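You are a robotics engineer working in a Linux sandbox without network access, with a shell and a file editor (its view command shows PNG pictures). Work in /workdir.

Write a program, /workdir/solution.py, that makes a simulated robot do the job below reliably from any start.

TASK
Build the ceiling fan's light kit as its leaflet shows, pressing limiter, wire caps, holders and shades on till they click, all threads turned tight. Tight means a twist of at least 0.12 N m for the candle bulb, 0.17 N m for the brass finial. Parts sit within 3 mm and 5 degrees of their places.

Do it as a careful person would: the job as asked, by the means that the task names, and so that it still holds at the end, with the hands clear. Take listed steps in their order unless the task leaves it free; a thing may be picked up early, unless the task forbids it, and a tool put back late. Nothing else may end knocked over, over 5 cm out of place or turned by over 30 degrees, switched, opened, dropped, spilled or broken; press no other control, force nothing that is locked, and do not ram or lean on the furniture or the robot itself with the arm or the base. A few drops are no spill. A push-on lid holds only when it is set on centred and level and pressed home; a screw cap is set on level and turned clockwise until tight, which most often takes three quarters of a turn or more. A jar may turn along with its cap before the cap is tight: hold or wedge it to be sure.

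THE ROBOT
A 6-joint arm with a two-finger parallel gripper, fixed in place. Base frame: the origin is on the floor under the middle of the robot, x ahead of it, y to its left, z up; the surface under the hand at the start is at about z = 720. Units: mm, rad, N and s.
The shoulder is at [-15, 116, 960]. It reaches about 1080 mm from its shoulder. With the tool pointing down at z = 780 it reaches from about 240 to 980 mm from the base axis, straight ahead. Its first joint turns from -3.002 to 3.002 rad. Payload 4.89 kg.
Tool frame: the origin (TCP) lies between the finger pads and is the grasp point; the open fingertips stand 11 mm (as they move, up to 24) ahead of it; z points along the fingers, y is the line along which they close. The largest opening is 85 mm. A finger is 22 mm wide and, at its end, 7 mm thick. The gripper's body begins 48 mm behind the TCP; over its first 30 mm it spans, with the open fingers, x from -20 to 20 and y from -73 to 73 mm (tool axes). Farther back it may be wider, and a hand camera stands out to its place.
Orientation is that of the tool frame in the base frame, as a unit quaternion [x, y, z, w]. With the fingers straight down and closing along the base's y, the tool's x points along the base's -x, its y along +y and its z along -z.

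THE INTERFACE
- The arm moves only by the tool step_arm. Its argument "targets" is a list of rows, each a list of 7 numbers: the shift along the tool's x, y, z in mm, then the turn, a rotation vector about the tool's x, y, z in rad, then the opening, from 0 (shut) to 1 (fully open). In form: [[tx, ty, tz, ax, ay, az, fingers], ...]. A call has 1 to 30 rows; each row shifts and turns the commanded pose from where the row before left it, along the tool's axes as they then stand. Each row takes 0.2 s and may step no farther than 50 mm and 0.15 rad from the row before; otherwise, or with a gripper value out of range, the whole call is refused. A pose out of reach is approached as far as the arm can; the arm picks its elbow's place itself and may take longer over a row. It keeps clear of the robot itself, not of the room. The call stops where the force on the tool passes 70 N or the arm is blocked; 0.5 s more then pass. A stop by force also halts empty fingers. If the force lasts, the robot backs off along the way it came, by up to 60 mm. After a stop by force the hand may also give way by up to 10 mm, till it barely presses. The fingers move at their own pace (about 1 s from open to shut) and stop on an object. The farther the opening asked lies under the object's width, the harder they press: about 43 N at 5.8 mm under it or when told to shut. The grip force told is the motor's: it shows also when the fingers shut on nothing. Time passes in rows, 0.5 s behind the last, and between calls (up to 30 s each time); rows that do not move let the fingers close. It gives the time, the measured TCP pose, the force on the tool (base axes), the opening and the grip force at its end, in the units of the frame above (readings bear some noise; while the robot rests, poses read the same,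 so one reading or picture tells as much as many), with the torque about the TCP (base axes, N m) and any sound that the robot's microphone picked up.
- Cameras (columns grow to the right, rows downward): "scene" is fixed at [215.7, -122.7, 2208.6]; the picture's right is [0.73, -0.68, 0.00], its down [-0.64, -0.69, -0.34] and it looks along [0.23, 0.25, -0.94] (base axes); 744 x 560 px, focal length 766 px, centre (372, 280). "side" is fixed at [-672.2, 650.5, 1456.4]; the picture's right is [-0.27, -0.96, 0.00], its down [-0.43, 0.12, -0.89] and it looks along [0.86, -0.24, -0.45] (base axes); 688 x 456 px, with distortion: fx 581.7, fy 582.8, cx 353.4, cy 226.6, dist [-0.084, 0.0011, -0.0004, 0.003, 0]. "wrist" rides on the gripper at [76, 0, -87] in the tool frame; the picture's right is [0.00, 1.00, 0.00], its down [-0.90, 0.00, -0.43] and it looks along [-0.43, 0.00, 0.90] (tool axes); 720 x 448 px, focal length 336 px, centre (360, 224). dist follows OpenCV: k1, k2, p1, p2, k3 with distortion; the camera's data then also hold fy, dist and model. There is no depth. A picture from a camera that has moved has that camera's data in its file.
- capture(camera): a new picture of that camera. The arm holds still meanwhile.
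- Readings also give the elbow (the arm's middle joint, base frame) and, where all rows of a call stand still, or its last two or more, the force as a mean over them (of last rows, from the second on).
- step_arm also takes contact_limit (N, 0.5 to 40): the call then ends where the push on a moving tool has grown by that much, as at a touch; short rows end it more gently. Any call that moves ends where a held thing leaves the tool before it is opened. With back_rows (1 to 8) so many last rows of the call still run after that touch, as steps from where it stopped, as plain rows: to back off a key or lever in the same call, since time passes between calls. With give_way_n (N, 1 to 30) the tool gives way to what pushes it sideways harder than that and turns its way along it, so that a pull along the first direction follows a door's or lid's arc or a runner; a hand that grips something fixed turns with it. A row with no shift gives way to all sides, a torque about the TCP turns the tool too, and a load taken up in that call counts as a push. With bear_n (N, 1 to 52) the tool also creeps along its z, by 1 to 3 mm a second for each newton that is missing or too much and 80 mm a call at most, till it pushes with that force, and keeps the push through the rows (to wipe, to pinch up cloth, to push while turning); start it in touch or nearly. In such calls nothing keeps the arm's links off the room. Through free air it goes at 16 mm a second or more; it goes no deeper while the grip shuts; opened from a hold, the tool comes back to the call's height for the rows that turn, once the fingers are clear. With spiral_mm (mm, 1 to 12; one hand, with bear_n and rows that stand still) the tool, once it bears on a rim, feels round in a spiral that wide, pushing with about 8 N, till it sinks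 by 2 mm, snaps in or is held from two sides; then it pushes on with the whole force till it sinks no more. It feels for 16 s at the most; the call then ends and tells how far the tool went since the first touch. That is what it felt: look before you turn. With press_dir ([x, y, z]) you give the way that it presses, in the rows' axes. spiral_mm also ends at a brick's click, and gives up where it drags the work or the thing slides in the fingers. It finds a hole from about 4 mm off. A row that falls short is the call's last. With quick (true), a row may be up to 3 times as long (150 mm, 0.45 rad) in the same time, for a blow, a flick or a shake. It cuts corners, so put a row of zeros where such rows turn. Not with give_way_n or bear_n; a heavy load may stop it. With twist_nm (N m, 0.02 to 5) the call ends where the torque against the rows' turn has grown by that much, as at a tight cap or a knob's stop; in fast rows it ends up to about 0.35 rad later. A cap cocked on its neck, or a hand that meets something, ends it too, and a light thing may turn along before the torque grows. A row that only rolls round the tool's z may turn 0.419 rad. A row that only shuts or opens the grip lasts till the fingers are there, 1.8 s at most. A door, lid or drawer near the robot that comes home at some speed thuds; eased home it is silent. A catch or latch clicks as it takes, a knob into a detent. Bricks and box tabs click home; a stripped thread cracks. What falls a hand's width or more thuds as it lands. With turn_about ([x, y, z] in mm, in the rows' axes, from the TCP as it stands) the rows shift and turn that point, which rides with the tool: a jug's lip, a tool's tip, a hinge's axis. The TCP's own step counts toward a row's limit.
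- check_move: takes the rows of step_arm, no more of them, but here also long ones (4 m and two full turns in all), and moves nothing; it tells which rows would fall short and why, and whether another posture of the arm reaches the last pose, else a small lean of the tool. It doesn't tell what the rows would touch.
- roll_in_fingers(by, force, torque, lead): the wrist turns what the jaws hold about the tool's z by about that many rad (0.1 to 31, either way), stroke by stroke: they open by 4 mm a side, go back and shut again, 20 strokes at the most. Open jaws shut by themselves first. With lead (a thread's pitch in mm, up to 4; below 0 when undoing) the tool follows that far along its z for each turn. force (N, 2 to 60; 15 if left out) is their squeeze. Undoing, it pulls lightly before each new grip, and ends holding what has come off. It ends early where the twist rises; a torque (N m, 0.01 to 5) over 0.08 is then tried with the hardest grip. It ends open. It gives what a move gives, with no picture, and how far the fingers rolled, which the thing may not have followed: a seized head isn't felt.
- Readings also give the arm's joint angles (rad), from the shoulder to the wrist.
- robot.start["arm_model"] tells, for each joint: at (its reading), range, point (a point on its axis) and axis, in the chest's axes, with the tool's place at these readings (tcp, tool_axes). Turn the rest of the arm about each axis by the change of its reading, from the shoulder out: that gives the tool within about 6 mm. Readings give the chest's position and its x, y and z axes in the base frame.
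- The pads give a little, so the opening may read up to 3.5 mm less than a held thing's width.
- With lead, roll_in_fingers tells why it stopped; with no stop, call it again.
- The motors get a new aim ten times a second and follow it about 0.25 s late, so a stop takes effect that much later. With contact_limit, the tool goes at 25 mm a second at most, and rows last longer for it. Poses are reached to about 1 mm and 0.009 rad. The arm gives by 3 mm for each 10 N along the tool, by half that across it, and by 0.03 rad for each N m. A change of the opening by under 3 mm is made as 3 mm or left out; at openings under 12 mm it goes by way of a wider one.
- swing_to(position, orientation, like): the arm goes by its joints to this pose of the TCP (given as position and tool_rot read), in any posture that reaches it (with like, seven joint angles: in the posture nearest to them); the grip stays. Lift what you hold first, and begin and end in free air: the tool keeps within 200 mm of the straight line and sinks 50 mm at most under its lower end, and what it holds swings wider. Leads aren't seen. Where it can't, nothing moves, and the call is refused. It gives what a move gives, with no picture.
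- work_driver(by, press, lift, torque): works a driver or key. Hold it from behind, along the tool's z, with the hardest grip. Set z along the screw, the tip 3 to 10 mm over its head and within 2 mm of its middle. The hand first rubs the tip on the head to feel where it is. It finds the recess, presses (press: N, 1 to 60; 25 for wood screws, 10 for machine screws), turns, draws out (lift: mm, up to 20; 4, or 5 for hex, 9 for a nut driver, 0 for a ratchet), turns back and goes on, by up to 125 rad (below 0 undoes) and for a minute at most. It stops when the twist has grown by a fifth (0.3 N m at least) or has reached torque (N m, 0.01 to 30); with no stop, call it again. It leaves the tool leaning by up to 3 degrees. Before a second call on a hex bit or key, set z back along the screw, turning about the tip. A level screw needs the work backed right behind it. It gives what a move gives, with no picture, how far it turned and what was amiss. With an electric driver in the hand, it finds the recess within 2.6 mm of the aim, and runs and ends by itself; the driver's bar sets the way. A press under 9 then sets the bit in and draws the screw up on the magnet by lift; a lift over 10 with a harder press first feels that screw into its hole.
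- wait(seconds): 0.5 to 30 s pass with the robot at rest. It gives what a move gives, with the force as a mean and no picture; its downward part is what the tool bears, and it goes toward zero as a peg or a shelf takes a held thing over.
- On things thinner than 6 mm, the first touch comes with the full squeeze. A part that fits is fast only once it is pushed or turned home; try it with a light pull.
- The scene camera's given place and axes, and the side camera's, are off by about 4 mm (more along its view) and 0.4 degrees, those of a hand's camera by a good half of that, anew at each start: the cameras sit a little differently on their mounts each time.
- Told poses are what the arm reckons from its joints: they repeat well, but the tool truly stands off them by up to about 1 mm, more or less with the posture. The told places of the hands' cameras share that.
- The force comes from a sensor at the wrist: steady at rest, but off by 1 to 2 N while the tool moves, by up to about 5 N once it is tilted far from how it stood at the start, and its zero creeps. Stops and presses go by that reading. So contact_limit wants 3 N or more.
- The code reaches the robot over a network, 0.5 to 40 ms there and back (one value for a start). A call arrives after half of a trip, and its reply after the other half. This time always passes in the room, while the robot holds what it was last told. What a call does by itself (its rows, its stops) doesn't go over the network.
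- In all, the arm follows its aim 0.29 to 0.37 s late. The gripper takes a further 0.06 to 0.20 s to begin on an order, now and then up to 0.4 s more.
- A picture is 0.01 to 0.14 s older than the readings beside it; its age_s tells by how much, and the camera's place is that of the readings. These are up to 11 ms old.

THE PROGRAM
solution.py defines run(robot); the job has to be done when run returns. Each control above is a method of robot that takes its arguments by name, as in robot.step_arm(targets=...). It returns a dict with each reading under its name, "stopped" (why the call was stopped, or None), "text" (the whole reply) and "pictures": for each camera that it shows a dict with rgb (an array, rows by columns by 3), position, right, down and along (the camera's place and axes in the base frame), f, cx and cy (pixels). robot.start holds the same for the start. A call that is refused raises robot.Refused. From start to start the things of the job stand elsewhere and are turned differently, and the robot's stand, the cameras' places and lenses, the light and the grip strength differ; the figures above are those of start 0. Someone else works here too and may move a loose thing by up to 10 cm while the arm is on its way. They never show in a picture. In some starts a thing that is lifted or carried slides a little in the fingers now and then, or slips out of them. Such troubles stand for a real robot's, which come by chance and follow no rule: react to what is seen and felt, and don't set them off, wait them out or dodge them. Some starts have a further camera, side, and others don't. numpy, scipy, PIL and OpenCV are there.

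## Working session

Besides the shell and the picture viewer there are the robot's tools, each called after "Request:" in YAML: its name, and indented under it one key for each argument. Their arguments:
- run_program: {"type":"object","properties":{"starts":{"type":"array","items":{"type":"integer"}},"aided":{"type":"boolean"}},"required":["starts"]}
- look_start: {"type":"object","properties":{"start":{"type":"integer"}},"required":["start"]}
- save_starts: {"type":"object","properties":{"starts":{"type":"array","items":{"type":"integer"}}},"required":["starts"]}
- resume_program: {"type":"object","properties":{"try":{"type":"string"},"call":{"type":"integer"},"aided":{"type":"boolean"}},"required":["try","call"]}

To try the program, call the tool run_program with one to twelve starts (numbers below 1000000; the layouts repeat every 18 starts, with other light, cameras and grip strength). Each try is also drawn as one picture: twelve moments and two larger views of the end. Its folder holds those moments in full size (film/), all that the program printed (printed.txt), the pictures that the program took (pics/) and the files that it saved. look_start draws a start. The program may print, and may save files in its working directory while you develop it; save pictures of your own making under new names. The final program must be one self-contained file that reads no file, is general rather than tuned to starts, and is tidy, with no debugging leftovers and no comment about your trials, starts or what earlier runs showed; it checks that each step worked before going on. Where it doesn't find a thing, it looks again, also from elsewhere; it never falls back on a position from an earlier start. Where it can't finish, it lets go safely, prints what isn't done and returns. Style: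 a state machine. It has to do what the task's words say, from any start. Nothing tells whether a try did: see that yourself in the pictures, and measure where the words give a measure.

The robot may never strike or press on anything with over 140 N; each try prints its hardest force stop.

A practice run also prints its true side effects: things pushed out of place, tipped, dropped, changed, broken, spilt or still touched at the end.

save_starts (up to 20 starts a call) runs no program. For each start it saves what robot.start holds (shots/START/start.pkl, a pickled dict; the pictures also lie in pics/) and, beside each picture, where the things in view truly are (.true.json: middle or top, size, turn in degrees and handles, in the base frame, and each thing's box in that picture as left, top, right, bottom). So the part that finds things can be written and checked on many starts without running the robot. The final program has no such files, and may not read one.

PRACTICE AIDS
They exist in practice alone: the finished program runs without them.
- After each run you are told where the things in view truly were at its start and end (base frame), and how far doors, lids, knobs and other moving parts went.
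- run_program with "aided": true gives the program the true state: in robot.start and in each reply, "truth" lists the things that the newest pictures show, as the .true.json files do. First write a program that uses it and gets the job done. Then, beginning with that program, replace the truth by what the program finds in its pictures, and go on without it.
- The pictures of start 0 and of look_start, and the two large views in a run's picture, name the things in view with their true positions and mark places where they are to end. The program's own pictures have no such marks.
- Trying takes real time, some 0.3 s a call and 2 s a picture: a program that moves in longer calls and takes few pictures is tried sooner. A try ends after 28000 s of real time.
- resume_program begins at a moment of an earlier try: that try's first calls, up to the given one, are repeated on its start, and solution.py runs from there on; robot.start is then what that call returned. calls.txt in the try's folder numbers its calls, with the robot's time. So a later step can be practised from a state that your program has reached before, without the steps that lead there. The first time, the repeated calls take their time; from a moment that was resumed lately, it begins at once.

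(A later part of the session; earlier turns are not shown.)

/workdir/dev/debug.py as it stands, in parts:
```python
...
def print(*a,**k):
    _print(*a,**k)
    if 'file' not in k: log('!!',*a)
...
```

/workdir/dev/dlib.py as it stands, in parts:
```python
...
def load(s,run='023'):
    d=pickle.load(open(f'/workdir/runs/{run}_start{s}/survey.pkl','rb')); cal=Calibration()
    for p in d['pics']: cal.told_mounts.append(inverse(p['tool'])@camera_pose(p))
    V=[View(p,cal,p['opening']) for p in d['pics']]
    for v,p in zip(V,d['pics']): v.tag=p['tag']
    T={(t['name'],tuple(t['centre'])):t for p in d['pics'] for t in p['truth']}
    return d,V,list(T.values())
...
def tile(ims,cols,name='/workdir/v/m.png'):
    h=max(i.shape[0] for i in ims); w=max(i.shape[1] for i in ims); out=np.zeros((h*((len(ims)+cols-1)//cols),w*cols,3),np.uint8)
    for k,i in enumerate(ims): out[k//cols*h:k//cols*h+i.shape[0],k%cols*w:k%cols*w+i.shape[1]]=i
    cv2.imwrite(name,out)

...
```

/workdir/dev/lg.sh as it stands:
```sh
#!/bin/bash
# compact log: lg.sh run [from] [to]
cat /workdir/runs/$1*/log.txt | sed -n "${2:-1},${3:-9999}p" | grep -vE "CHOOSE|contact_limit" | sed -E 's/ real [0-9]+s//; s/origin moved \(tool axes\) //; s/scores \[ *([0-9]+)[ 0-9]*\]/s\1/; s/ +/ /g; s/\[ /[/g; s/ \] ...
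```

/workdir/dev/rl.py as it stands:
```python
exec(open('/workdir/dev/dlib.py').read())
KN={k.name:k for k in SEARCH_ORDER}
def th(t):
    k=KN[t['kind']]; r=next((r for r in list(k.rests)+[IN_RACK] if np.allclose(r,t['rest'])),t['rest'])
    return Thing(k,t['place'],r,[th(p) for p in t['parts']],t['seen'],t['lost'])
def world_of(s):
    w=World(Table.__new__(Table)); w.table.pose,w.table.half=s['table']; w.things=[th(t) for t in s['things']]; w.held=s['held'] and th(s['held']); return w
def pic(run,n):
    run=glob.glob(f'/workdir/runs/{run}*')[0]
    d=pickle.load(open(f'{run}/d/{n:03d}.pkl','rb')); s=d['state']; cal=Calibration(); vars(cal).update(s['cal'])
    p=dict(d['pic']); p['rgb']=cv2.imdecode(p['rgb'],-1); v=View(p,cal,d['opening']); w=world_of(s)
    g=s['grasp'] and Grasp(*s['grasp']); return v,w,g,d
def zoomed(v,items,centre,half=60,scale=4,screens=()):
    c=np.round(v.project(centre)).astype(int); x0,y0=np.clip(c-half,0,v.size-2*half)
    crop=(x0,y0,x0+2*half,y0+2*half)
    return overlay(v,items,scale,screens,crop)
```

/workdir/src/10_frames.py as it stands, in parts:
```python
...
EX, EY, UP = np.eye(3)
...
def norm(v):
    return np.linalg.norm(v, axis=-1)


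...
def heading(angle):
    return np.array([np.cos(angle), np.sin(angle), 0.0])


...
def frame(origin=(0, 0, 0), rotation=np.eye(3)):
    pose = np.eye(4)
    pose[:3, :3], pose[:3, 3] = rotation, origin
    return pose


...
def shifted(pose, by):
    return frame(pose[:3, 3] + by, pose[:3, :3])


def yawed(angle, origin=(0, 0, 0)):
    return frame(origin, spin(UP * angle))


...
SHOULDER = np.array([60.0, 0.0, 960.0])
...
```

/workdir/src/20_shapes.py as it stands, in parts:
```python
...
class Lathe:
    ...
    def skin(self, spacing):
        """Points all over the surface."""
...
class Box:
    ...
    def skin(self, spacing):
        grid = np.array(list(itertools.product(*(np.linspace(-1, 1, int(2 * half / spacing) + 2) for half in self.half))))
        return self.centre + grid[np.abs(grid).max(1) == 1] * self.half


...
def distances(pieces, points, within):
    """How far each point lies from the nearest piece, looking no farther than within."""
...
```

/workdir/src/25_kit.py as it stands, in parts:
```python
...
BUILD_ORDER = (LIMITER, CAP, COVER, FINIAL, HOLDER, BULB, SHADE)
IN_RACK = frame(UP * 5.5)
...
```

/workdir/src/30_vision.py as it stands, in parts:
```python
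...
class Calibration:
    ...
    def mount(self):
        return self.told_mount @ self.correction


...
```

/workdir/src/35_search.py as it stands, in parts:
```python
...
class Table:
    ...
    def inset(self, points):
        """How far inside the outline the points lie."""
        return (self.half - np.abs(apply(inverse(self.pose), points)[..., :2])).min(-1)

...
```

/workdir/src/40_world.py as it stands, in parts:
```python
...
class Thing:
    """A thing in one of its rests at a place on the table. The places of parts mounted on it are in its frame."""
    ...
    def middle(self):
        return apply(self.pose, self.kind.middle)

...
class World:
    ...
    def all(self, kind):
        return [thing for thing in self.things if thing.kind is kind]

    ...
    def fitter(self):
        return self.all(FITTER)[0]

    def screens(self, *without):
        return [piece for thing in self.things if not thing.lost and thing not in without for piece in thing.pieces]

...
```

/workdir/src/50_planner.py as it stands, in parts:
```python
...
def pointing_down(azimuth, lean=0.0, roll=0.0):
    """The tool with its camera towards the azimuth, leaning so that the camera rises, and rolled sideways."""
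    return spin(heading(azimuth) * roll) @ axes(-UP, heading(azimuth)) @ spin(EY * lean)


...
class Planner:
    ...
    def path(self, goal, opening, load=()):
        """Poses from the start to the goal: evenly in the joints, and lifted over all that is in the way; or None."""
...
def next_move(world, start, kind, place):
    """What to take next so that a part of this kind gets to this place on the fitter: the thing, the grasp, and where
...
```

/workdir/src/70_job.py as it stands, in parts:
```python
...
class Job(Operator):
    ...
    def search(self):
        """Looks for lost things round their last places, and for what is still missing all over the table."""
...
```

Request:
run_program:
  starts: [11,13,14,15,16,17,19,23]
  aided: true

```text
start 11: the program ran to its end; ended at 2056 s after 783 calls; force stops 0; side effects: none; picture: runs/042_start11/film.png
truly, at the start (base frame, mm): fan light fitter middle [559.0, 205.0, 791.0], turned -45.0 degrees; hub cover middle [826.0, 48.0, 747.0], turned -45.0 degrees; shade holder middle [493.0, 23.0, 730.0], turned -54.0 degrees; candle bulb middle [872.0, -96.0, 736.0], turned -7.0 degrees; glass shade middle [279.0, 651.0, 768.0], turned -114.0 degrees; shade holder middle [616.0, 6.0, 730.0], turned -50.0 degrees; candle bulb middle [659.0, 100.0, 736.0], turned 171.0 degrees; glass shade middle [505.0, 494.0, 768.0], turned -73.0 degrees; shade holder middle [649.0, -101.0, 730.0], turned 54.0 degrees; candle bulb middle [972.0, 80.0, 738.0], turned 90.0 degrees; glass shade middle [409.0, 334.0, 768.0], turned -46.0 degrees; shade holder middle [881.0, -191.0, 730.0], turned -64.0 degrees; candle bulb middle [770.0, 211.0, 738.0], turned -138.0 degrees; glass shade middle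 [245.0, 442.0, 768.0], turned 62.0 degrees; wire cap middle [668.0, 353.0, 727.0], turned -84.0 degrees; wire cap middle [731.0, 268.0, 727.0], turned 97.0 degrees
truly, at the end (base frame, mm): fan light fitter middle [563.0, 204.0, 791.0], turned -48.0 degrees; hub cover middle [563.0, 204.0, 821.0], turned -30.0 degrees; shade holder middle [675.0, 197.0, 796.0], turned 71.0 degrees; candle bulb middle [675.0, 197.0, 848.0], turned 43.0 degrees; glass shade middle [451.0, 210.0, 838.0], turned 118.0 degrees; shade holder middle [569.0, 315.0, 796.0], turned 159.0 degrees; candle bulb middle [569.0, 315.0, 848.0], turned 149.0 degrees; glass shade middle [569.0, 315.0, 838.0], turned -65.0 degrees; shade holder middle [556.0, 92.0, 796.0], turned -112.0 degrees; candle bulb middle [451.0, 210.0, 848.0], turned 169.0 degrees; glass shade middle [675.0, 197.0, 838.0], turned 166.0 degrees; shade holder middle [451.0, 210.0, 796.0], turned -112.0 degrees; candle bulb middle [556.0, 92.0, 848.0], turned -139.0 degrees; glass shade middle [556.0, 92.0, 838.0], turned 14.0 degrees; wire cap middle [564.0, 231.0, 807.0], turned 106.0 degrees; wire cap middle [535.0, 206.0, 807.0], turned 152.0 degrees
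bulb: it does not sit at its place
bulb: it does not sit at its place
shade: the fingers did not close on the shade
The light kit is built.

start 13: the program ran to its end; ended at 1876 s after 703 calls; force stops 0; side effects: none; picture: runs/042_start13/film.png
truly, at the start (base frame, mm): fan light fitter middle [670.0, 200.0, 791.0], turned 124.0 degrees; hub cover middle [925.0, 14.0, 747.0], turned -44.0 degrees; shade holder middle [699.0, -37.0, 730.0], turned -55.0 degrees; candle bulb middle [886.0, 101.0, 736.0], turned 47.0 degrees; glass shade middle [486.0, 527.0, 768.0], turned -129.0 degrees; shade holder middle [744.0, -113.0, 730.0], turned -121.0 degrees; candle bulb middle [769.0, 14.0, 771.0], turned -88.0 degrees; glass shade middle [568.0, 409.0, 768.0], turned -33.0 degrees; shade holder middle [820.0, -170.0, 730.0], turned -175.0 degrees; candle bulb middle [1095.0, 77.0, 738.0], turned 113.0 degrees; glass shade middle [427.0, 237.0, 768.0], turned -48.0 degrees; shade holder middle [940.0, -239.0, 730.0], turned -77.0 degrees; candle bulb middle [972.0, 111.0, 738.0], turned -93.0 degrees; glass shade middle [305.0, 481.0, 768.0], turned -169.0 degrees; wire cap middle [828.0, 242.0, 727.0], turned -138.0 degrees; wire cap middle [446.0, 368.0, 727.0], turned -111.0 degrees
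truly, at the end (base frame, mm): fan light fitter middle [672.0, 196.0, 791.0], turned 120.0 degrees; hub cover middle [673.0, 196.0, 821.0], turned -34.0 degrees; shade holder middle [780.0, 167.0, 796.0], turned -94.0 degrees; candle bulb middle [643.0, 88.0, 848.0], turned -90.0 degrees; glass shade middle [643.0, 88.0, 838.0], turned 129.0 degrees; shade holder middle [701.0, 304.0, 796.0], turned -62.0 degrees; candle bulb middle [780.0, 167.0, 848.0], turned 57.0 degrees; glass shade middle [780.0, 167.0, 838.0], turned 96.0 degrees; shade holder middle [643.0, 88.0, 796.0], turned 33.0 degrees; candle bulb middle [564.0, 225.0, 848.0], turned 179.0 degrees; glass shade middle [701.0, 304.0, 838.0], turned -44.0 degrees; shade holder middle [564.0, 225.0, 796.0], turned -106.0 degrees; candle bulb middle [701.0, 304.0, 848.0], turned 102.0 degrees; glass shade middle [564.0, 225.0, 838.0], turned 55.0 degrees; wattage limiter middle [660.0, 218.0, 805.0], turned -60.0 degrees; brass finial middle [672.0, 196.0, 865.0], turned -171.0 degrees
The light kit is built.

start 14: the program ran to its end; ended at 242 s after 114 calls; force stops 0; side effects: none; picture: runs/042_start14/film.png
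truly, at the start (base frame, mm): fan light fitter middle [703.0, 190.0, 791.0], turned 67.0 degrees; hub cover middle [897.0, -23.0, 747.0], turned -45.0 degrees; shade holder middle [558.0, 68.0, 730.0], turned -127.0 degrees; candle bulb middle [1021.0, 34.0, 738.0], turned 73.0 degrees; glass shade middle [401.0, 573.0, 768.0], turned -97.0 degrees; shade holder middle [1026.0, -102.0, 730.0], turned -80.0 degrees; candle bulb middle [792.0, -144.0, 738.0], turned 143.0 degrees; glass shade middle [522.0, 327.0, 768.0], turned 40.0 degrees; shade holder middle [945.0, -219.0, 730.0], turned -136.0 degrees; candle bulb middle [673.0, -93.0, 738.0], turned -111.0 degrees; glass shade middle [395.0, 230.0, 768.0], turned -35.0 degrees; shade holder middle [786.0, -203.0, 730.0], turned 144.0 degrees; candle bulb middle [879.0, -271.0, 738.0], turned -22.0 degrees; glass shade middle [248.0, 364.0, 768.0], turned 116.0 degrees; wire cap middle [626.0, 35.0, 727.0], turned -44.0 degrees; wire cap middle [585.0, -16.0, 727.0], turned -101.0 degrees
truly, at the end (base frame, mm): fan light fitter middle [703.0, 190.0, 791.0], turned 67.0 degrees; hub cover middle [897.0, -23.0, 747.0], turned -45.0 degrees; shade holder middle [558.0, 68.0, 730.0], turned -127.0 degrees; candle bulb middle [1021.0, 34.0, 738.0], turned 73.0 degrees; glass shade middle [401.0, 573.0, 768.0], turned -97.0 degrees; shade holder middle [1026.0, -102.0, 730.0], turned -80.0 degrees; candle bulb middle [792.0, -144.0, 738.0], turned 143.0 degrees; glass shade middle [522.0, 327.0, 768.0], turned 40.0 degrees; shade holder middle [945.0, -219.0, 730.0], turned -136.0 degrees; candle bulb middle [673.0, -93.0, 738.0], turned -111.0 degrees; glass shade middle [395.0, 230.0, 768.0], turned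 -35.0 degrees; shade holder middle [786.0, -203.0, 730.0], turned 144.0 degrees; candle bulb middle [879.0, -271.0, 738.0], turned -22.0 degrees; glass shade middle [248.0, 364.0, 768.0], turned 116.0 degrees; wire cap middle [721.0, 8.0, 727.0], turned 141.0 degrees; wire cap middle [713.0, 164.0, 807.0], turned -84.0 degrees
wire cap: no wire cap can be taken
wire cap: no wire cap can be taken
wire cap: no wire cap can be taken
wire cap: no wire cap can be taken
wire cap: no wire cap can be taken
wire cap: no wire cap can be taken
wire cap: no wire cap can be taken
dev stop

start 15: the program ran to its end; ended at 1787 s after 664 calls; force stops 0; side effects: none; picture: runs/042_start15/film.png
truly, at the start (base frame, mm): fan light fitter middle [660.0, 220.0, 791.0], turned -47.0 degrees; hub cover middle [1030.0, -2.0, 747.0], turned -29.0 degrees; shade holder middle [529.0, 123.0, 730.0], turned 147.0 degrees; candle bulb middle [837.0, 153.0, 738.0], turned -14.0 degrees; glass shade middle [560.0, 512.0, 768.0], turned 139.0 degrees; shade holder middle [750.0, -60.0, 730.0], turned -45.0 degrees; candle bulb middle [996.0, -122.0, 738.0], turned 131.0 degrees; glass shade middle [462.0, 426.0, 768.0], turned -47.0 degrees; shade holder middle [854.0, -221.0, 730.0], turned 134.0 degrees; candle bulb middle [894.0, -118.0, 738.0], turned -158.0 degrees; glass shade middle [405.0, 251.0, 768.0], turned -178.0 degrees; shade holder middle [941.0, -182.0, 730.0], turned -148.0 degrees; candle bulb middle [975.0, 171.0, 738.0], turned -148.0 degrees; glass shade middle [255.0, 388.0, 768.0], turned 93.0 degrees; wire cap middle [638.0, 1.0, 727.0], turned -14.0 degrees; wire cap middle [806.0, 324.0, 727.0], turned 78.0 degrees
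truly, at the end (base frame, mm): fan light fitter middle [663.0, 220.0, 791.0], turned -48.0 degrees; hub cover middle [663.0, 219.0, 821.0], turned -18.0 degrees; shade holder middle [775.0, 214.0, 796.0], turned 85.0 degrees; candle bulb middle [657.0, 108.0, 848.0], turned -48.0 degrees; glass shade middle [657.0, 108.0, 838.0], turned 46.0 degrees; shade holder middle [669.0, 332.0, 796.0], turned 7.0 degrees; candle bulb middle [669.0, 332.0, 848.0], turned 140.0 degrees; glass shade middle [669.0, 332.0, 838.0], turned -44.0 degrees; shade holder middle [657.0, 108.0, 796.0], turned -3.0 degrees; candle bulb middle [551.0, 226.0, 848.0], turned 120.0 degrees; glass shade middle [775.0, 214.0, 838.0], turned -41.0 degrees; shade holder middle [551.0, 226.0, 796.0], turned 151.0 degrees; candle bulb middle [775.0, 214.0, 848.0], turned 94.0 degrees; glass shade middle [551.0, 226.0, 838.0], turned -22.0 degrees; wire cap middle [664.0, 248.0, 807.0], turned 72.0 degrees; wire cap middle [635.0, 222.0, 807.0], turned 138.0 degrees
The light kit is built.

start 16: the program ran to its end; ended at 294 s after 160 calls; force stops 0; side effects: none; picture: runs/042_start16/film.png
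truly, at the start (base frame, mm): fan light fitter middle [559.0, 347.0, 791.0], turned -45.0 degrees; hub cover middle [872.0, 321.0, 747.0], turned -66.0 degrees; shade holder middle [575.0, 155.0, 730.0], turned -37.0 degrees; candle bulb middle [895.0, -118.0, 738.0], turned 10.0 degrees; glass shade middle [282.0, 699.0, 768.0], turned 11.0 degrees; shade holder middle [630.0, 77.0, 730.0], turned 1.0 degrees; candle bulb middle [822.0, 106.0, 736.0], turned 31.0 degrees; glass shade middle [412.0, 597.0, 768.0], turned 143.0 degrees; shade holder middle [718.0, 38.0, 730.0], turned -41.0 degrees; candle bulb middle [695.0, 462.0, 738.0], turned 43.0 degrees; glass shade middle [346.0, 404.0, 768.0], turned 123.0 degrees; shade holder middle [940.0, 33.0, 730.0], turned -136.0 degrees; candle bulb middle [962.0, 211.0, 738.0], turned -166.0 degrees; glass shade middle [183.0, 547.0, 768.0], turned -22.0 degrees; wire cap middle [488.0, 479.0, 727.0], turned 137.0 degrees; wire cap middle [440.0, 470.0, 727.0], turned 35.0 degrees
truly, at the end (base frame, mm): fan light fitter middle [559.0, 347.0, 791.0], turned -45.0 degrees; hub cover middle [872.0, 321.0, 747.0], turned -66.0 degrees; shade holder middle [575.0, 155.0, 730.0], turned -37.0 degrees; candle bulb middle [895.0, -118.0, 738.0], turned 10.0 degrees; glass shade middle [282.0, 699.0, 768.0], turned 11.0 degrees; shade holder middle [630.0, 77.0, 730.0], turned 1.0 degrees; candle bulb middle [822.0, 106.0, 736.0], turned 31.0 degrees; glass shade middle [412.0, 597.0, 768.0], turned 143.0 degrees; shade holder middle [718.0, 38.0, 730.0], turned -41.0 degrees; candle bulb middle [695.0, 462.0, 738.0], turned 43.0 degrees; glass shade middle [346.0, 404.0, 768.0], turned 123.0 degrees; shade holder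 middle [940.0, 33.0, 730.0], turned -136.0 degrees; candle bulb middle [962.0, 211.0, 738.0], turned -166.0 degrees; glass shade middle [183.0, 547.0, 768.0], turned -22.0 degrees; wire cap middle [558.0, 374.0, 807.0], turned 98.0 degrees; wire cap middle [440.0, 470.0, 727.0], turned 35.0 degrees
Not done: wire cap, cover, finial, holder, holder, holder, holder, bulb, bulb, bulb, bulb, shade, shade, shade, shade

start 17: the program ran to its end; ended at 850 s after 349 calls; force stops 0; side effects: none; picture: runs/042_start17/film.png
truly, at the start (base frame, mm): fan light fitter middle [665.0, 240.0, 791.0], turned -45.0 degrees; hub cover middle [1021.0, 161.0, 747.0], turned 158.0 degrees; shade holder middle [689.0, 57.0, 730.0], turned 52.0 degrees; candle bulb middle [858.0, 122.0, 738.0], turned 55.0 degrees; glass shade middle [536.0, 571.0, 768.0], turned 22.0 degrees; shade holder middle [752.0, -21.0, 730.0], turned -24.0 degrees; candle bulb middle [949.0, 64.0, 738.0], turned 135.0 degrees; glass shade middle [653.0, 475.0, 768.0], turned 36.0 degrees; shade holder middle [874.0, 251.0, 730.0], turned 67.0 degrees; candle bulb middle [1015.0, -86.0, 738.0], turned -153.0 degrees; glass shade middle [465.0, 325.0, 768.0], turned -55.0 degrees; shade holder middle [1114.0, -25.0, 730.0], turned -34.0 degrees; candle bulb middle [860.0, -114.0, 738.0], turned -138.0 degrees; glass shade middle [303.0, 577.0, 768.0], turned 68.0 degrees; wire cap middle [553.0, 403.0, 727.0], turned -37.0 degrees; wire cap middle [745.0, 356.0, 727.0], turned 165.0 degrees
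truly, at the end (base frame, mm): fan light fitter middle [664.0, 241.0, 791.0], turned -45.0 degrees; hub cover middle [664.0, 241.0, 821.0], turned 168.0 degrees; shade holder middle [776.0, 241.0, 796.0], turned 24.0 degrees; candle bulb middle [858.0, 122.0, 738.0], turned 55.0 degrees; glass shade middle [536.0, 571.0, 768.0], turned 22.0 degrees; shade holder middle [664.0, 129.0, 796.0], turned -166.0 degrees; candle bulb middle [949.0, 64.0, 738.0], turned 135.0 degrees; glass shade middle [653.0, 475.0, 768.0], turned 36.0 degrees; shade holder middle [664.0, 353.0, 797.0], turned 92.0 degrees; candle bulb middle [1015.0, -86.0, 738.0], turned -153.0 degrees; glass shade middle [465.0, 325.0, 768.0], turned -55.0 degrees; shade holder middle [1184.0, -40.0, 730.0], turned -27.0 degrees; candle bulb middle [860.0, -114.0, 738.0], turned -138.0 degrees; glass shade middle [303.0, 577.0, 768.0], turned 68.0 degrees; wire cap middle [636.0, 241.0, 807.0], turned -170.0 degrees; wire cap middle [663.0, 268.0, 807.0], turned 112.0 degrees
holder: no holder can be taken
holder: no holder can be taken
holder: no holder can be taken
holder: no holder can be taken
holder: no holder can be taken
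holder: no holder can be taken
holder: no holder can be taken
dev stop

start 19: the program ran to its end; ended at 1841 s after 715 calls; force stops 0; side effects: none; picture: runs/042_start19/film.png
truly, at the start (base frame, mm): fan light fitter middle [602.0, 127.0, 791.0], turned -43.0 degrees; hub cover middle [861.0, -58.0, 747.0], turned -45.0 degrees; shade holder middle [619.0, -102.0, 730.0], turned -61.0 degrees; candle bulb middle [775.0, -23.0, 736.0], turned -122.0 degrees; glass shade middle [410.0, 512.0, 768.0], turned 180.0 degrees; shade holder middle [943.0, -165.0, 730.0], turned 133.0 degrees; candle bulb middle [889.0, 43.0, 738.0], turned -145.0 degrees; glass shade middle [481.0, 314.0, 768.0], turned 47.0 degrees; shade holder middle [727.0, -202.0, 730.0], turned -20.0 degrees; candle bulb middle [822.0, 111.0, 738.0], turned 56.0 degrees; glass shade middle [371.0, 170.0, 768.0], turned -45.0 degrees; shade holder middle [986.0, -260.0, 730.0], turned 129.0 degrees; candle bulb middle [970.0, 79.0, 738.0], turned 140.0 degrees; glass shade middle [239.0, 334.0, 768.0], turned -149.0 degrees; wire cap middle [745.0, 73.0, 727.0], turned 3.0 degrees; wire cap middle [734.0, 181.0, 727.0], turned 34.0 degrees
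truly, at the end (base frame, mm): fan light fitter middle [603.0, 132.0, 791.0], turned -48.0 degrees; hub cover middle [604.0, 132.0, 821.0], turned -32.0 degrees; shade holder middle [715.0, 126.0, 796.0], turned -65.0 degrees; candle bulb middle [609.0, 244.0, 848.0], turned 102.0 degrees; glass shade middle [491.0, 138.0, 838.0], turned 57.0 degrees; shade holder middle [597.0, 20.0, 796.0], turned -39.0 degrees; candle bulb middle [597.0, 20.0, 848.0], turned -87.0 degrees; glass shade middle [715.0, 126.0, 838.0], turned -35.0 degrees; shade holder middle [609.0, 244.0, 796.0], turned 65.0 degrees; candle bulb middle [715.0, 126.0, 848.0], turned -61.0 degrees; glass shade middle [609.0, 244.0, 838.0], turned -69.0 degrees; shade holder middle [491.0, 138.0, 796.0], turned 135.0 degrees; candle bulb middle [491.0, 138.0, 848.0], turned -77.0 degrees; glass shade middle [597.0, 20.0, 838.0], turned -21.0 degrees; wire cap middle [576.0, 134.0, 807.0], turned -150.0 degrees; wire cap middle [604.0, 160.0, 807.0], turned 73.0 degrees
bulb: it does not go into its seat
The light kit is built.

start 23: the program ran to its end; ended at 1730 s after 657 calls; force stops 0; side effects: none; picture: runs/042_start23/film.png
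truly, at the start (base frame, mm): fan light fitter middle [548.0, 281.0, 791.0], turned 57.0 degrees; hub cover middle [809.0, 106.0, 747.0], turned -51.0 degrees; shade holder middle [378.0, 155.0, 730.0], turned -54.0 degrees; candle bulb middle [410.0, 72.0, 738.0], turned -133.0 degrees; glass shade middle [205.0, 598.0, 768.0], turned -128.0 degrees; shade holder middle [528.0, 10.0, 730.0], turned -72.0 degrees; candle bulb middle [732.0, 201.0, 738.0], turned 42.0 degrees; glass shade middle [363.0, 536.0, 768.0], turned 113.0 degrees; shade holder middle [597.0, -73.0, 730.0], turned 114.0 degrees; candle bulb middle [687.0, -142.0, 738.0], turned 63.0 degrees; glass shade middle [300.0, 322.0, 768.0], turned -42.0 degrees; shade holder middle [871.0, -48.0, 730.0], turned -129.0 degrees; candle bulb middle [754.0, -215.0, 738.0], turned -174.0 degrees; glass shade middle [179.0, 415.0, 768.0], turned -111.0 degrees; wire cap middle [415.0, 451.0, 727.0], turned 131.0 degrees; wire cap middle [438.0, 402.0, 727.0], turned -71.0 degrees
truly, at the end (base frame, mm): fan light fitter middle [548.0, 281.0, 791.0], turned 55.0 degrees; hub cover middle [547.0, 281.0, 821.0], turned -29.0 degrees; shade holder middle [437.0, 261.0, 796.0], turned -108.0 degrees; candle bulb middle [437.0, 261.0, 848.0], turned 178.0 degrees; glass shade middle [437.0, 261.0, 838.0], turned 111.0 degrees; shade holder middle [658.0, 301.0, 796.0], turned -95.0 degrees; candle bulb middle [658.0, 301.0, 848.0], turned -28.0 degrees; glass shade middle [528.0, 392.0, 838.0], turned 120.0 degrees; shade holder middle [528.0, 392.0, 796.0], turned -168.0 degrees; candle bulb middle [528.0, 392.0, 848.0], turned 121.0 degrees; glass shade middle [658.0, 301.0, 838.0], turned 164.0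 degrees; shade holder middle [568.0, 171.0, 796.0], turned 92.0 degrees; candle bulb middle [568.0, 171.0, 848.0], turned -118.0 degrees; glass shade middle [568.0, 171.0, 838.0], turned 43.0 degrees; wire cap middle [521.0, 276.0, 807.0], turned -161.0 degrees; wire cap middle [552.0, 254.0, 807.0], turned -71.0 degrees
The light kit is built.
```

```bash
cd /workdir; dev/lg.sh 042_start14 | tail -42; echo; dev/lg.sh 042_start16 | sed -n '38,62p'; echo; dev/lg.sh 042_start17 | tail -32 | head -14
```

```text
c73 p24 FETCH wire cap
c75 p25 saw wire cap [0.2 0.4 0.3 0. 0. 0.1] score 0.71 n34 te [0.2 -0.5 -1.7] tilt 96/96
c78 p26 saw wire cap LOST score 0.04 n58 te [-40.8 -51.5 -1.7] tilt 96/96
c79 p26 SEARCH wire cap
c81 p27 other wire cap moved [625.8 35.5 728.7] [719.2 8.6 728.7] score 0.04 n58
c81 p27 plan wire cap [585.5 -15.9 728.8] seat w 14 lean 52
c81 p27 FETCH wire cap
c83 p28 saw wire cap [-1.1 0 0. 0.1 0 0.8] score 0.59 n50 te [0.5 -0.1 -1.8] tilt 96/96
c86 p29 saw wire cap [0. -0.3 0.1 0. 0 -0.4] score 0.62 n58 te [0.5 0.2 -1.9] tilt 96/96
c88 p29 feel short -0.3 F [-3.7, 0.0, 0.2]
c90 p29 CARRY wire cap
c93 p29 in hand: [0.1 0 0.1 0. 0. 0.] still 0.71 slid 0.73 15 te [1. -0.3 1.7] tilt 0/0
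c93 p30 saw fitter [0.7 -0.2 0.7 -0.4 0.1 0.1] score 0.57 n859 te [0.3 -0.3 -2.4] tilt 0/0
c95 p30 INSERT wire cap
c96 p30 in hand: [0.1 -0.1 0.1 0.1 0. 0.1] still 0.60 slid 0.64 15 te [0.5 -0.4 1.6] tilt 0/0
c96 p31 saw fitter [-0.2 0.2 -0.3 0.2 0 -0.1] score 0.54 n1039 te [0.5 -0.3 -2.1] tilt 0/0
c99 p31 feel short 7.6 F [-3.2, -2.6, 0.9]
c101 p31 SNAP wire cap
c103 p32 saw fitter [-0.7 0.1 -0.1 -0.1 0.1 0] score 0.65 n971 te [1.1 -0.5 -2.] tilt 0/0
c103 p32 part off home [0.3 0.2 0.8] tilt 0.4 2 0.82 50 te [1.5 -1.1 -0.7] tilt 0/0
c106 p33 saw fitter [0.3 0.4 -0.2 0.1 0 0.] score 0.66 n692 te [0.7 -0.8 -1.8] tilt 0/0
c108 p33 feel short 5.2 F [0.2, -0.4, 0.4]
c109 p33 {'bear_n': 24} [713.5, 164.1, 842.3] F [-3.9, 0.8, 23.6] o 0.0 heard: snap
c111 p33 CHECK wire cap
c113 p34 saw fitter [0 -0.3 0.3 0 0. 0] score 0.67 n986 te [0.8 -0.5 -2.1] tilt 0/0
c113 p34 part off home [0. 0.2 -0.3] tilt 0.3 2 0.8 53 te [1.2 -0.8 -0.7] tilt 0/0
c113 p34 !! wire cap: no wire cap can be taken
c113 p34 RECOVER wire cap
c114 p34 !! wire cap: no wire cap can be taken
c114 p34 RECOVER wire cap
c114 p34 !! wire cap: no wire cap can be taken
c114 p34 RECOVER wire cap
c114 p34 !! wire cap: no wire cap can be taken
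c114 p34 RECOVER wire cap
c114 p34 !! wire cap: no wire cap can be taken
c114 p34 RECOVER wire cap
c114 p34 !! wire cap: no wire cap can be taken
c114 p34 RECOVER wire cap
c114 p34 !! wire cap: no wire cap can be taken
c114 p34 RECOVER wire cap
c114 p34 DEV STOP
c114 p34 END real 190

c88 p30 saw wire cap [0. -0.2 0 0 0 1.] score 0.51 n56 te [0.7 0. -1.3] tilt 96/96
c90 p30 feel short -0.2 F [-0.9, 2.2, -0.8]
c92 p30 CARRY wire cap
c95 p30 in hand: [0. 0. 0. 0. 0. 0.] still 0.28 slid 0.72 11 SLID te [-0.7 0.2 0.8] tilt 1/0
c95 p31 saw fitter [0 0 -0.3 0. -0.1 -0.1] score 0.43 n847 te [1.1 0.5 -1.3] tilt 0/0
c97 p31 INSERT wire cap
c98 p31 in hand: [0. 0. 0. 0. 0. 0.] still 0.27 slid 0.63 11 SLID te [-0.8 -0.3 1.1] tilt 1/0
c98 p32 saw fitter [0.2 -0.1 -0.1 0 0.1 0] score 0.49 n1019 te [0.8 0.6 -1.2] tilt 0/0
c101 p32 feel short 13.0 F [-1.4, 4.2, 0.6]
c102 p32 {'bear_n': 11} [557.5, 396.3, 822.4] F [-0.3, 4.5, 9.6] o 12.3 
c105 p32 feel short 7.0 F [-0.9, 2.4, 0.7]
c107 p32 SNAP wire cap
c109 p33 saw fitter [0.7 0.1 0.1 0.1 -0.4 0.] score 0.58 n928 te [0.6 0.6 -1.3] tilt 0/0
c109 p33 part off home [0.1 -0.3 1.] tilt 0.4 2 0.74 49 te [0.8 0.4 -0.2] tilt 0/1
c112 p34 saw fitter [-0.1 -0.2 0 0. 0.1 0.] score 0.59 n625 te [0.6 0.9 -1.2] tilt 0/0
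c114 p34 feel short 4.7 F [-0.1, 0.5, 1.1]
c115 p34 {'bear_n': 24} [559.0, 375.5, 841.9] F [-1.1, -1.4, 23.6] o 0.0 
c116 p34 {'bear_n': 32} [558.4, 375.6, 841.4] F [-5.4, -2.3, 33.6] o 0.0 heard: snap
c118 p34 CHECK wire cap
c120 p35 saw fitter [-0.1 0.4 0. -0.1 -0.1 0] score 0.59 n930 te [0.7 0.4 -1.2] tilt 0/0
c120 p35 part off home [0.1 -0.1 0] tilt 0.1 2 0.78 50 te [0.6 -0.1 -0.1] tilt 0/0
c120 p35 plan wire cap [439.7 469.1 728.3] handy w 14 lean 0
c120 p35 FETCH wire cap
c122 p36 saw wire cap [2.1 2.1 -0.1 0 0. 0.5] score 0.64 n36 te [-2. -1.3 -5.1] tilt 96/0
c122 p36 plan wire cap [442. 471.3 732.1] seat w 14 lean 0

c326 p72 CARRY holder
c329 p72 in hand: [-0.1 -0.1 0.5 0.1 0.3 0] still 0.58 slid 0.58 440 te [0.3 0.2 -0.6] tilt 1/1
c329 p73 saw fitter [0.5 0.9 0.7 0.2 0. 0.] score 0.68 n430 te [0.5 -0.3 -0.5] tilt 0/0
c331 p73 INSERT holder
c332 p73 in hand: [0 0. 0 0. 0. 0.] still 0.65 slid 0.64 440 te [0.3 0.2 -0.1] tilt 0/1
c332 p74 saw fitter [0.3 0.3 0.5 0.4 -0.1 0] score 0.55 n198 te [0.4 -0.1 -1.] tilt 0/0
c335 p74 feel short 19.2 F [-0.1, -0.3, 0.8]
c336 p74 {'bear_n': 24} [664.0, 129.6, 814.0] F [-4.4, -1.8, 19.8] o 58.3 
c337 p74 {'bear_n': 32} [664.1, 129.8, 807.8] F [-6.4, -1.6, 28.8] o 58.3 heard: snap
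c340 p74 CHECK holder
c342 p75 saw fitter [-0.2 0.7 -0.5 0.3 0.1 0.1] score 0.62 n899 te [0.4 -0.4 -0.5] tilt 0/1
c342 p75 part off home [0. 0.1 0.6] tilt 0.2 6 0.74 230 te [0.3 -0.4 0.9] tilt 0/1
c342 p75 plan holder [1112.1 -24.5 729.8] handy w 58 lean 39
c342 p75 FETCH holder
```

```bash
cd /workdir && dev/lg.sh 042_start16 | sed -n '62,80p'; echo; dev/lg.sh 042_start17 | tail -19 | head -8; python3 - <<'E'
exec(open('dev/rl.py').read())
ims=[]
for run,n in (('042_start14',27),('042_start16',36)):
    v,w,g,d=pic(run,n); ims.append(v.rgb[...,::-1])
v,w,g,d=pic('042_start17',77); ims.append(v.rgb[...,::-1])
v,w,g,d=pic('042_start17',76); ims.append(v.rgb[...,::-1])
tile(ims,2)
E
```

```text
c122 p36 plan wire cap [442. 471.3 732.1] seat w 14 lean 0
c122 p36 FETCH wire cap
c124 p37 saw wire cap [-1.9 -1.2 0 0. 0 -1.5] score 0.56 n44 te [0.1 0.1 -1.3] tilt 96/96
c124 p37 plan wire cap [439.9 469.9 728.3] handy w 14 lean 0
c124 p37 FETCH wire cap
c126 p38 saw wire cap [1.2 1.2 0 0 0 0.3] score 0.62 n36 te [-1.3 -1.2 -5.1] tilt 96/0
c126 p38 plan wire cap [441.3 471.2 732.1] seat w 14 lean 0
c126 p38 FETCH wire cap
c128 p39 saw wire cap [-1.6 -1.2 0. 0. 0 0.3] score 0.56 n44 te [0.4 0.1 -1.3] tilt 96/96
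c128 p39 plan wire cap [439.6 469.9 728.3] handy w 14 lean 0
c128 p39 FETCH wire cap
c130 p40 saw wire cap [2. 1.2 -0.1 0 0. -0.1] score 0.62 n36 te [-1.8 -1.2 -5.1] tilt 96/0
c130 p40 plan wire cap [441.8 471.2 732.1] seat w 14 lean 0
c130 p40 FETCH wire cap
c132 p41 saw wire cap [-2. -1.3 0. 0. 0 0.4] score 0.56 n44 te [0.4 0.3 -1.3] tilt 96/96
c132 p41 plan wire cap [439.6 469.7 728.3] handy w 14 lean 0
c132 p41 FETCH wire cap
c134 p42 saw wire cap [1.5 1.4 0 0 0. 0.1] score 0.65 n36 te [-1.3 -1.3 -5.1] tilt 96/0
c134 p42 plan wire cap [441.3 471.3 732.1] seat w 14 lean 0

c342 p75 FETCH holder
c345 p76 saw holder [1.1 -0.1 -0.3 0.1 0.1 0] score 0.86 n256 te [0.7 -0.4 0.6] tilt 0/0
c348 p77 saw holder [71.7 -13.9 0.5 0 0.4 -2.7] score 0.03 n324 te [-1. -1.4 0.] tilt 0/0
c349 p77 !! holder: no holder can be taken
c349 p77 RECOVER holder
c349 p77 !! holder: no holder can be taken
c349 p77 RECOVER holder
c349 p77 !! holder: no holder can be taken
```

View /workdir/v/m.png

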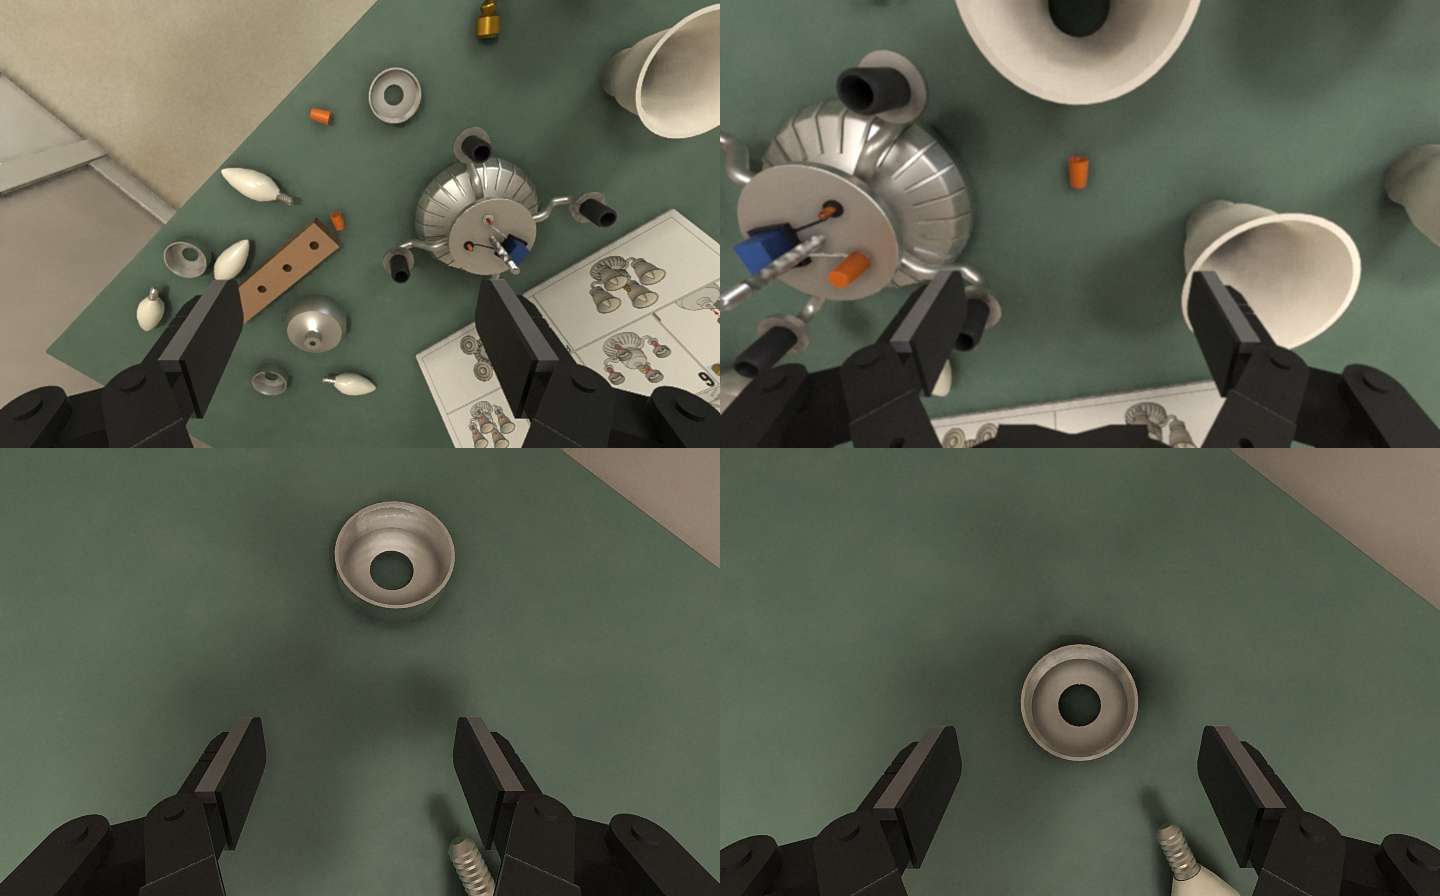

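```bash
cd /workdir && cat > dev/moves.py <<'E'
exec(open('/workdir/dev/rl.py').read())
import re
np.set_printoptions(precision=0)
for run in sorted(p for a in sys.argv[1:] for p in glob.glob(f'/workdir/runs/{a}*')):
    fs=sorted(glob.glob(run+'/d/*.pkl')); prev=None; out=[]
    for f in fs[17:]:
        s=pickle.load(open(f,'rb'))['state']; w=world_of(s)
        if not w.things: continue
        cur=[(t.kind.name,t.middle,t) for t in w.things]
        if prev and len(prev)==len(cur):
            for (a,m,_),(b,n,t) in zip(prev,cur):
                if a==b and 15<norm(m-n)<130 and not t.lost:
                    gap=distances(w.screens(t),skin(t.pieces,3),80).min()
                    out.append(f'p{f[-7:-4]} {a} {norm(m-n):.0f}mm gap {gap:.0f} r {norm(n[:2]-SHOULDER[:2]):.0f}')
        prev=cur
    print(os.path.basename(run),len(fs),'; '.join(out))
E
python3 dev/moves.py 033 041 042
```

```text
033_start1 112 p043 cover 80mm gap 40 r 882
033_start2 136 
033_start3 144 p062 holder 101mm gap 32 r 495
033_start4 140 p072 holder 64mm gap 80 r 933
033_start5 115 
033_start6 91 p019 limiter 56mm gap 12 r 903
041_start10 163 p074 shade 87mm gap 27 r 524
041_start12 149 
041_start18 82 
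041_start7 137 
041_start8 134 
041_start9 149 
042_start11 161 
042_start13 144 
042_start14 34 p028 wire cap 97mm gap 11 r 659
042_start15 137 
042_start16 55 
042_start17 77 
042_start19 157 p076 holder 59mm gap 47 r 747; p077 holder 19mm gap 49 r 763
042_start23 136 
```

```bash
cd /workdir && cat dev/t9.py; cat > dev/mkworlds.py <<'E'
exec(open('/workdir/dev/rl.py').read())
import re
OUT={}
for run in sorted(glob.glob('/workdir/runs/0[2-4]*')):
    fs=sorted(glob.glob(run+'/state_*.pkl'),key=lambda f:int(re.search(r'state_(\d+)',f).group(1)))
    if not fs: continue
    s=pickle.load(open(fs[0],'rb')); n=int(run.split('start')[1])%18
    if len(s['things'])==20: OUT[n]=s
print(sorted(OUT)); pickle.dump(OUT,open('dev/layouts.pkl','wb'))
E
python3 dev/mkworlds.py
```

```text
exec(open('dev/dlib.py').read())
WS=pickle.load(open('dev/worlds.pkl','rb')); KN={k.name:k for k in SEARCH_ORDER}
def world(s):
    table=Table.__new__(Table); table.pose,table.half,L=WS[s]; W=World(table); W.things=[Thing(KN[n],p,r) for n,p,r in L]; return W
def dry(W,s,brief=False):
    pose=frame((400,350,1050),pointing_down(np.pi)); log=[]; T0=time.time()
    for kind in BUILD_ORDER:
        F=W.fitter
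        for place in sorted(kind.mount.places,key=lambda p:-norm(apply(F.place,p)[:2])):
            for attempt in range(5):
                t0=time.time(); stage='plan'
                try:
                    th,g,goal=next_move(W,pose,kind,place); k=th.kind
                    P=Planner(W,pose,th); tool=P.pick_pose(th,g); r1=P.access(tool,g,k); stage='to pick'
                    Planner(W,pose).path(P.way_out(tool,-tool[:3,2]*LEAD_IN)[-1],85); pose=P.way_out(tool,UP*25,g.load(k))[-1]; W.things.remove(th); P=Planner(W,pose)
                    lean=int(round(angle_between(tool[:3,2],-UP)/DEG)); slow=lambda:'!%ds'%(time.time()-t0) if time.time()-t0>6 else ''; stage='carry'
                    if goal=='seat':
                        t2=F.place@P.seating(kind,g,place)@g.tool; r2=P.access(t2,g,kind,kind.mount.clear)
                        P.path(P.way_out(t2,UP*kind.mount.clear,g.load(kind))[-1],g.width,g.load(kind)); pose=P.way_out(t2,-t2[:3,2]*LEAD_IN)[-1]; stage='fix'
                        F.parts.append(Thing(kind,frame(place+UP*kind.mount.home))); fx=kind.fixing
                        if isinstance(fx,Snap) and not fx.held: pose=Planner(W,pose).hover(P.from_above(apply(F.place,place+UP*(kind.mount.rest+fx.top)),fx.opening,fx.opening))
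                        if isinstance(fx,Thread): pose=Planner(W,pose).hover(P.from_above(apply(F.place,place+UP*(kind.mount.rest+fx.tips)),g.opening,g.width,2.0))
                        if not brief or min(r1,r2)<1.5 or slow(): log.append(f'{kind.name[-4:]}{lean}'+(f'({r1:.0f},{r2:.0f})' if min(r1,r2)<4 else '')+slow())
                        break
                    new=P.parking(th,g,goal=='handy'); t2=new.pose@g.tool; P.path(P.way_out(t2,UP*25,g.load(k))[-1],g.width,g.load(k)); pose=P.way_out(t2,-t2[:3,2]*LEAD_IN)[-1]
                    W.things.append(new); log.append(f'[{goal[0]} {k.name[-4:]}{lean} w{g.width:.0f} r{r1:.0f} {norm(new.middle-th.middle):.0f}]'+slow())
                except Setback as e:
                    log.append(f'SETBACK {kind.name} {stage} {e} '+str([int(norm(t.middle[:2])) for t in W.all(kind)])); break
            else: log.append('SETBACK loop '+kind.name)
    print(s,round(time.time()-T0),*log,flush=True)
if __name__=='__main__':
    for s in map(int,sys.argv[1:]): dry(world(s),s,True)
[0, 1, 2, 3, 4, 5, 6, 7, 8, 9, 11, 12, 13, 14, 15, 16, 17]
```

```bash
cd /workdir && cat > dev/mc.py <<'E'
# Monte Carlo: move one part by 50..100 mm, can it still be taken?
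exec(open('/workdir/dev/rl.py').read())
L=pickle.load(open('dev/layouts.pkl','rb')); HOME=frame((400,350,1050),pointing_down(np.pi))
def case(seed,tight=False):
    rng=np.random.default_rng(seed); s=rng.choice(sorted(L)); w=world_of(L[s])
    kind=rng.choice([k for k in BUILD_ORDER for _ in range(k.count)]); t=rng.choice(w.all(kind))
    for o in list(w.things):
        if o.kind in BUILD_ORDER and (BUILD_ORDER.index(o.kind)<BUILD_ORDER.index(kind) or o.kind is kind and o is not t):
            w.things.remove(o)
    for k in BUILD_ORDER[:BUILD_ORDER.index(kind)+1]:
        for p in k.mount.places[:-1 if k is kind else None]: w.fitter.parts.append(Thing(k,frame(p+UP*k.mount.home)))
    old=t.place
    if t.rest is IN_RACK: return None
    for _ in range(200):
        t.place=shifted(old@yawed(rng.uniform(-.6,.6)),heading(rng.uniform(0,7))*rng.uniform(50,100))
        pts=skin(t.pieces,3); gap=distances(w.screens(t),pts,80).min()
        if gap>6 and w.table.inset(pts).min()>10 and (gap<30 or not tight): return s,w,t,gap
if __name__=='__main__':
    a,b=map(int,sys.argv[1:3]); n=bad=0
    for seed in (range(a,b) if len(sys.argv)<5 else map(int,sys.argv[4:])):
        c=case(seed,len(sys.argv)>3 and sys.argv[3]=='t')
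        if not c: continue
        s,w,t,gap=c; n+=1; t0=time.time()
        near=min((o for o in w.things if o is not t),key=lambda o:distances(o.pieces,skin(t.pieces,3),200).min())
        try: p,g,goal=next_move(w,HOME,t.kind,t.kind.mount.places[-1]); msg=None if goal!='aside' else 'aside '+p.kind.name
        except Setback: bad+=1; msg='FAIL'
        if msg or time.time()-t0>20: print(seed,'layout',s,t.kind.name,msg,'gap',round(gap),near.kind.name,'r',round(norm(t.middle[:2]-SHOULDER[:2])),'%.0fs'%(time.time()-t0),flush=True)
    print(n,'cases',bad,'bad')
E
export OMP_NUM_THREADS=1 OPENBLAS_NUM_THREADS=1; (timeout 550 python3 dev/mc.py 0 400 > /tmp/a.txt &  timeout 550 python3 dev/mc.py 400 800 > /tmp/b.txt; wait); cat /tmp/a.txt /tmp/b.txt
```

```text
20 layout 16 finial FAIL gap 7 fitter r 524 1s
30 layout 1 finial FAIL gap 22 fitter r 540 1s
33 layout 15 holder aside shade gap 20 fitter r 494 1s
65 layout 2 limiter FAIL gap 14 fitter r 518 1s
127 layout 8 wire cap aside cover gap 16 cover r 774 1s
136 layout 17 wire cap aside shade gap 36 shade r 728 1s
149 layout 5 wire cap FAIL gap 6 fitter r 529 1s
156 layout 17 wire cap aside shade gap 26 shade r 699 1s
164 layout 9 wire cap FAIL gap 6 fitter r 705 1s
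187 layout 9 finial FAIL gap 7 fitter r 729 1s
188 layout 7 wire cap FAIL gap 28 fitter r 639 2s
207 layout 1 finial FAIL gap 14 fitter r 552 2s
209 layout 12 finial aside shade gap 11 fitter r 617 1s
214 layout 0 wire cap FAIL gap 19 fitter r 472 1s
242 layout 13 wire cap aside shade gap 36 shade r 617 1s
244 layout 17 wire cap FAIL gap 27 fitter r 726 1s
257 layout 13 bulb FAIL gap 80 leaflet r 1132 0s
267 layout 9 bulb FAIL gap 19 fitter r 609 2s
269 layout 16 holder FAIL gap 8 fitter r 570 3s
285 layout 13 limiter FAIL gap 80 bulb r 1076 0s
295 layout 3 wire cap FAIL gap 21 holder r 478 1s
347 layout 12 finial FAIL gap 8 fitter r 679 1s
362 layout 13 wire cap aside shade gap 23 shade r 607 1s
368 layout 17 holder FAIL gap 71 bulb r 1092 0s
374 layout 13 wire cap aside shade gap 14 shade r 607 1s
389 layout 2 limiter FAIL gap 12 fitter r 489 0s
393 layout 12 holder FAIL gap 73 bulb r 1068 0s
399 cases 19 bad
402 layout 13 finial aside shade gap 39 shade r 478 0s
411 layout 3 wire cap aside holder gap 8 holder r 455 1s
422 layout 4 bulb FAIL gap 14 fitter r 693 3s
483 layout 3 wire cap FAIL gap 21 fitter r 469 1s
500 layout 12 bulb FAIL gap 10 fitter r 704 3s
507 layout 13 finial FAIL gap 15 fitter r 533 1s
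516 layout 3 wire cap aside shade gap 21 shade r 445 0s
524 layout 1 wire cap FAIL gap 27 fitter r 689 2s
552 layout 0 wire cap FAIL gap 10 fitter r 477 1s
579 layout 17 finial aside shade gap 16 fitter r 552 1s
594 layout 9 finial FAIL gap 6 fitter r 730 1s
612 layout 12 wire cap aside shade gap 10 shade r 655 0s
617 layout 11 limiter aside cover gap 11 cover r 752 0s
623 layout 13 limiter FAIL gap 80 bulb r 1102 0s
651 layout 16 wire cap aside shade gap 31 shade r 553 0s
688 layout 0 limiter aside bulb gap 6 bulb r 605 0s
695 layout 2 wire cap aside bulb gap 8 bulb r 449 1s
702 layout 2 wire cap aside shade gap 18 shade r 358 0s
715 layout 6 finial aside shade gap 25 fitter r 569 1s
743 layout 9 wire cap aside shade gap 38 fitter r 706 1s
761 layout 13 bulb FAIL gap 80 leaflet r 1059 0s
766 layout 15 finial aside shade gap 15 shade r 632 1s
774 layout 12 finial FAIL gap 8 fitter r 670 1s
778 layout 16 finial aside shade gap 23 shade r 481 0s
783 layout 16 finial FAIL gap 9 fitter r 520 1s
400 cases 11 bad
```

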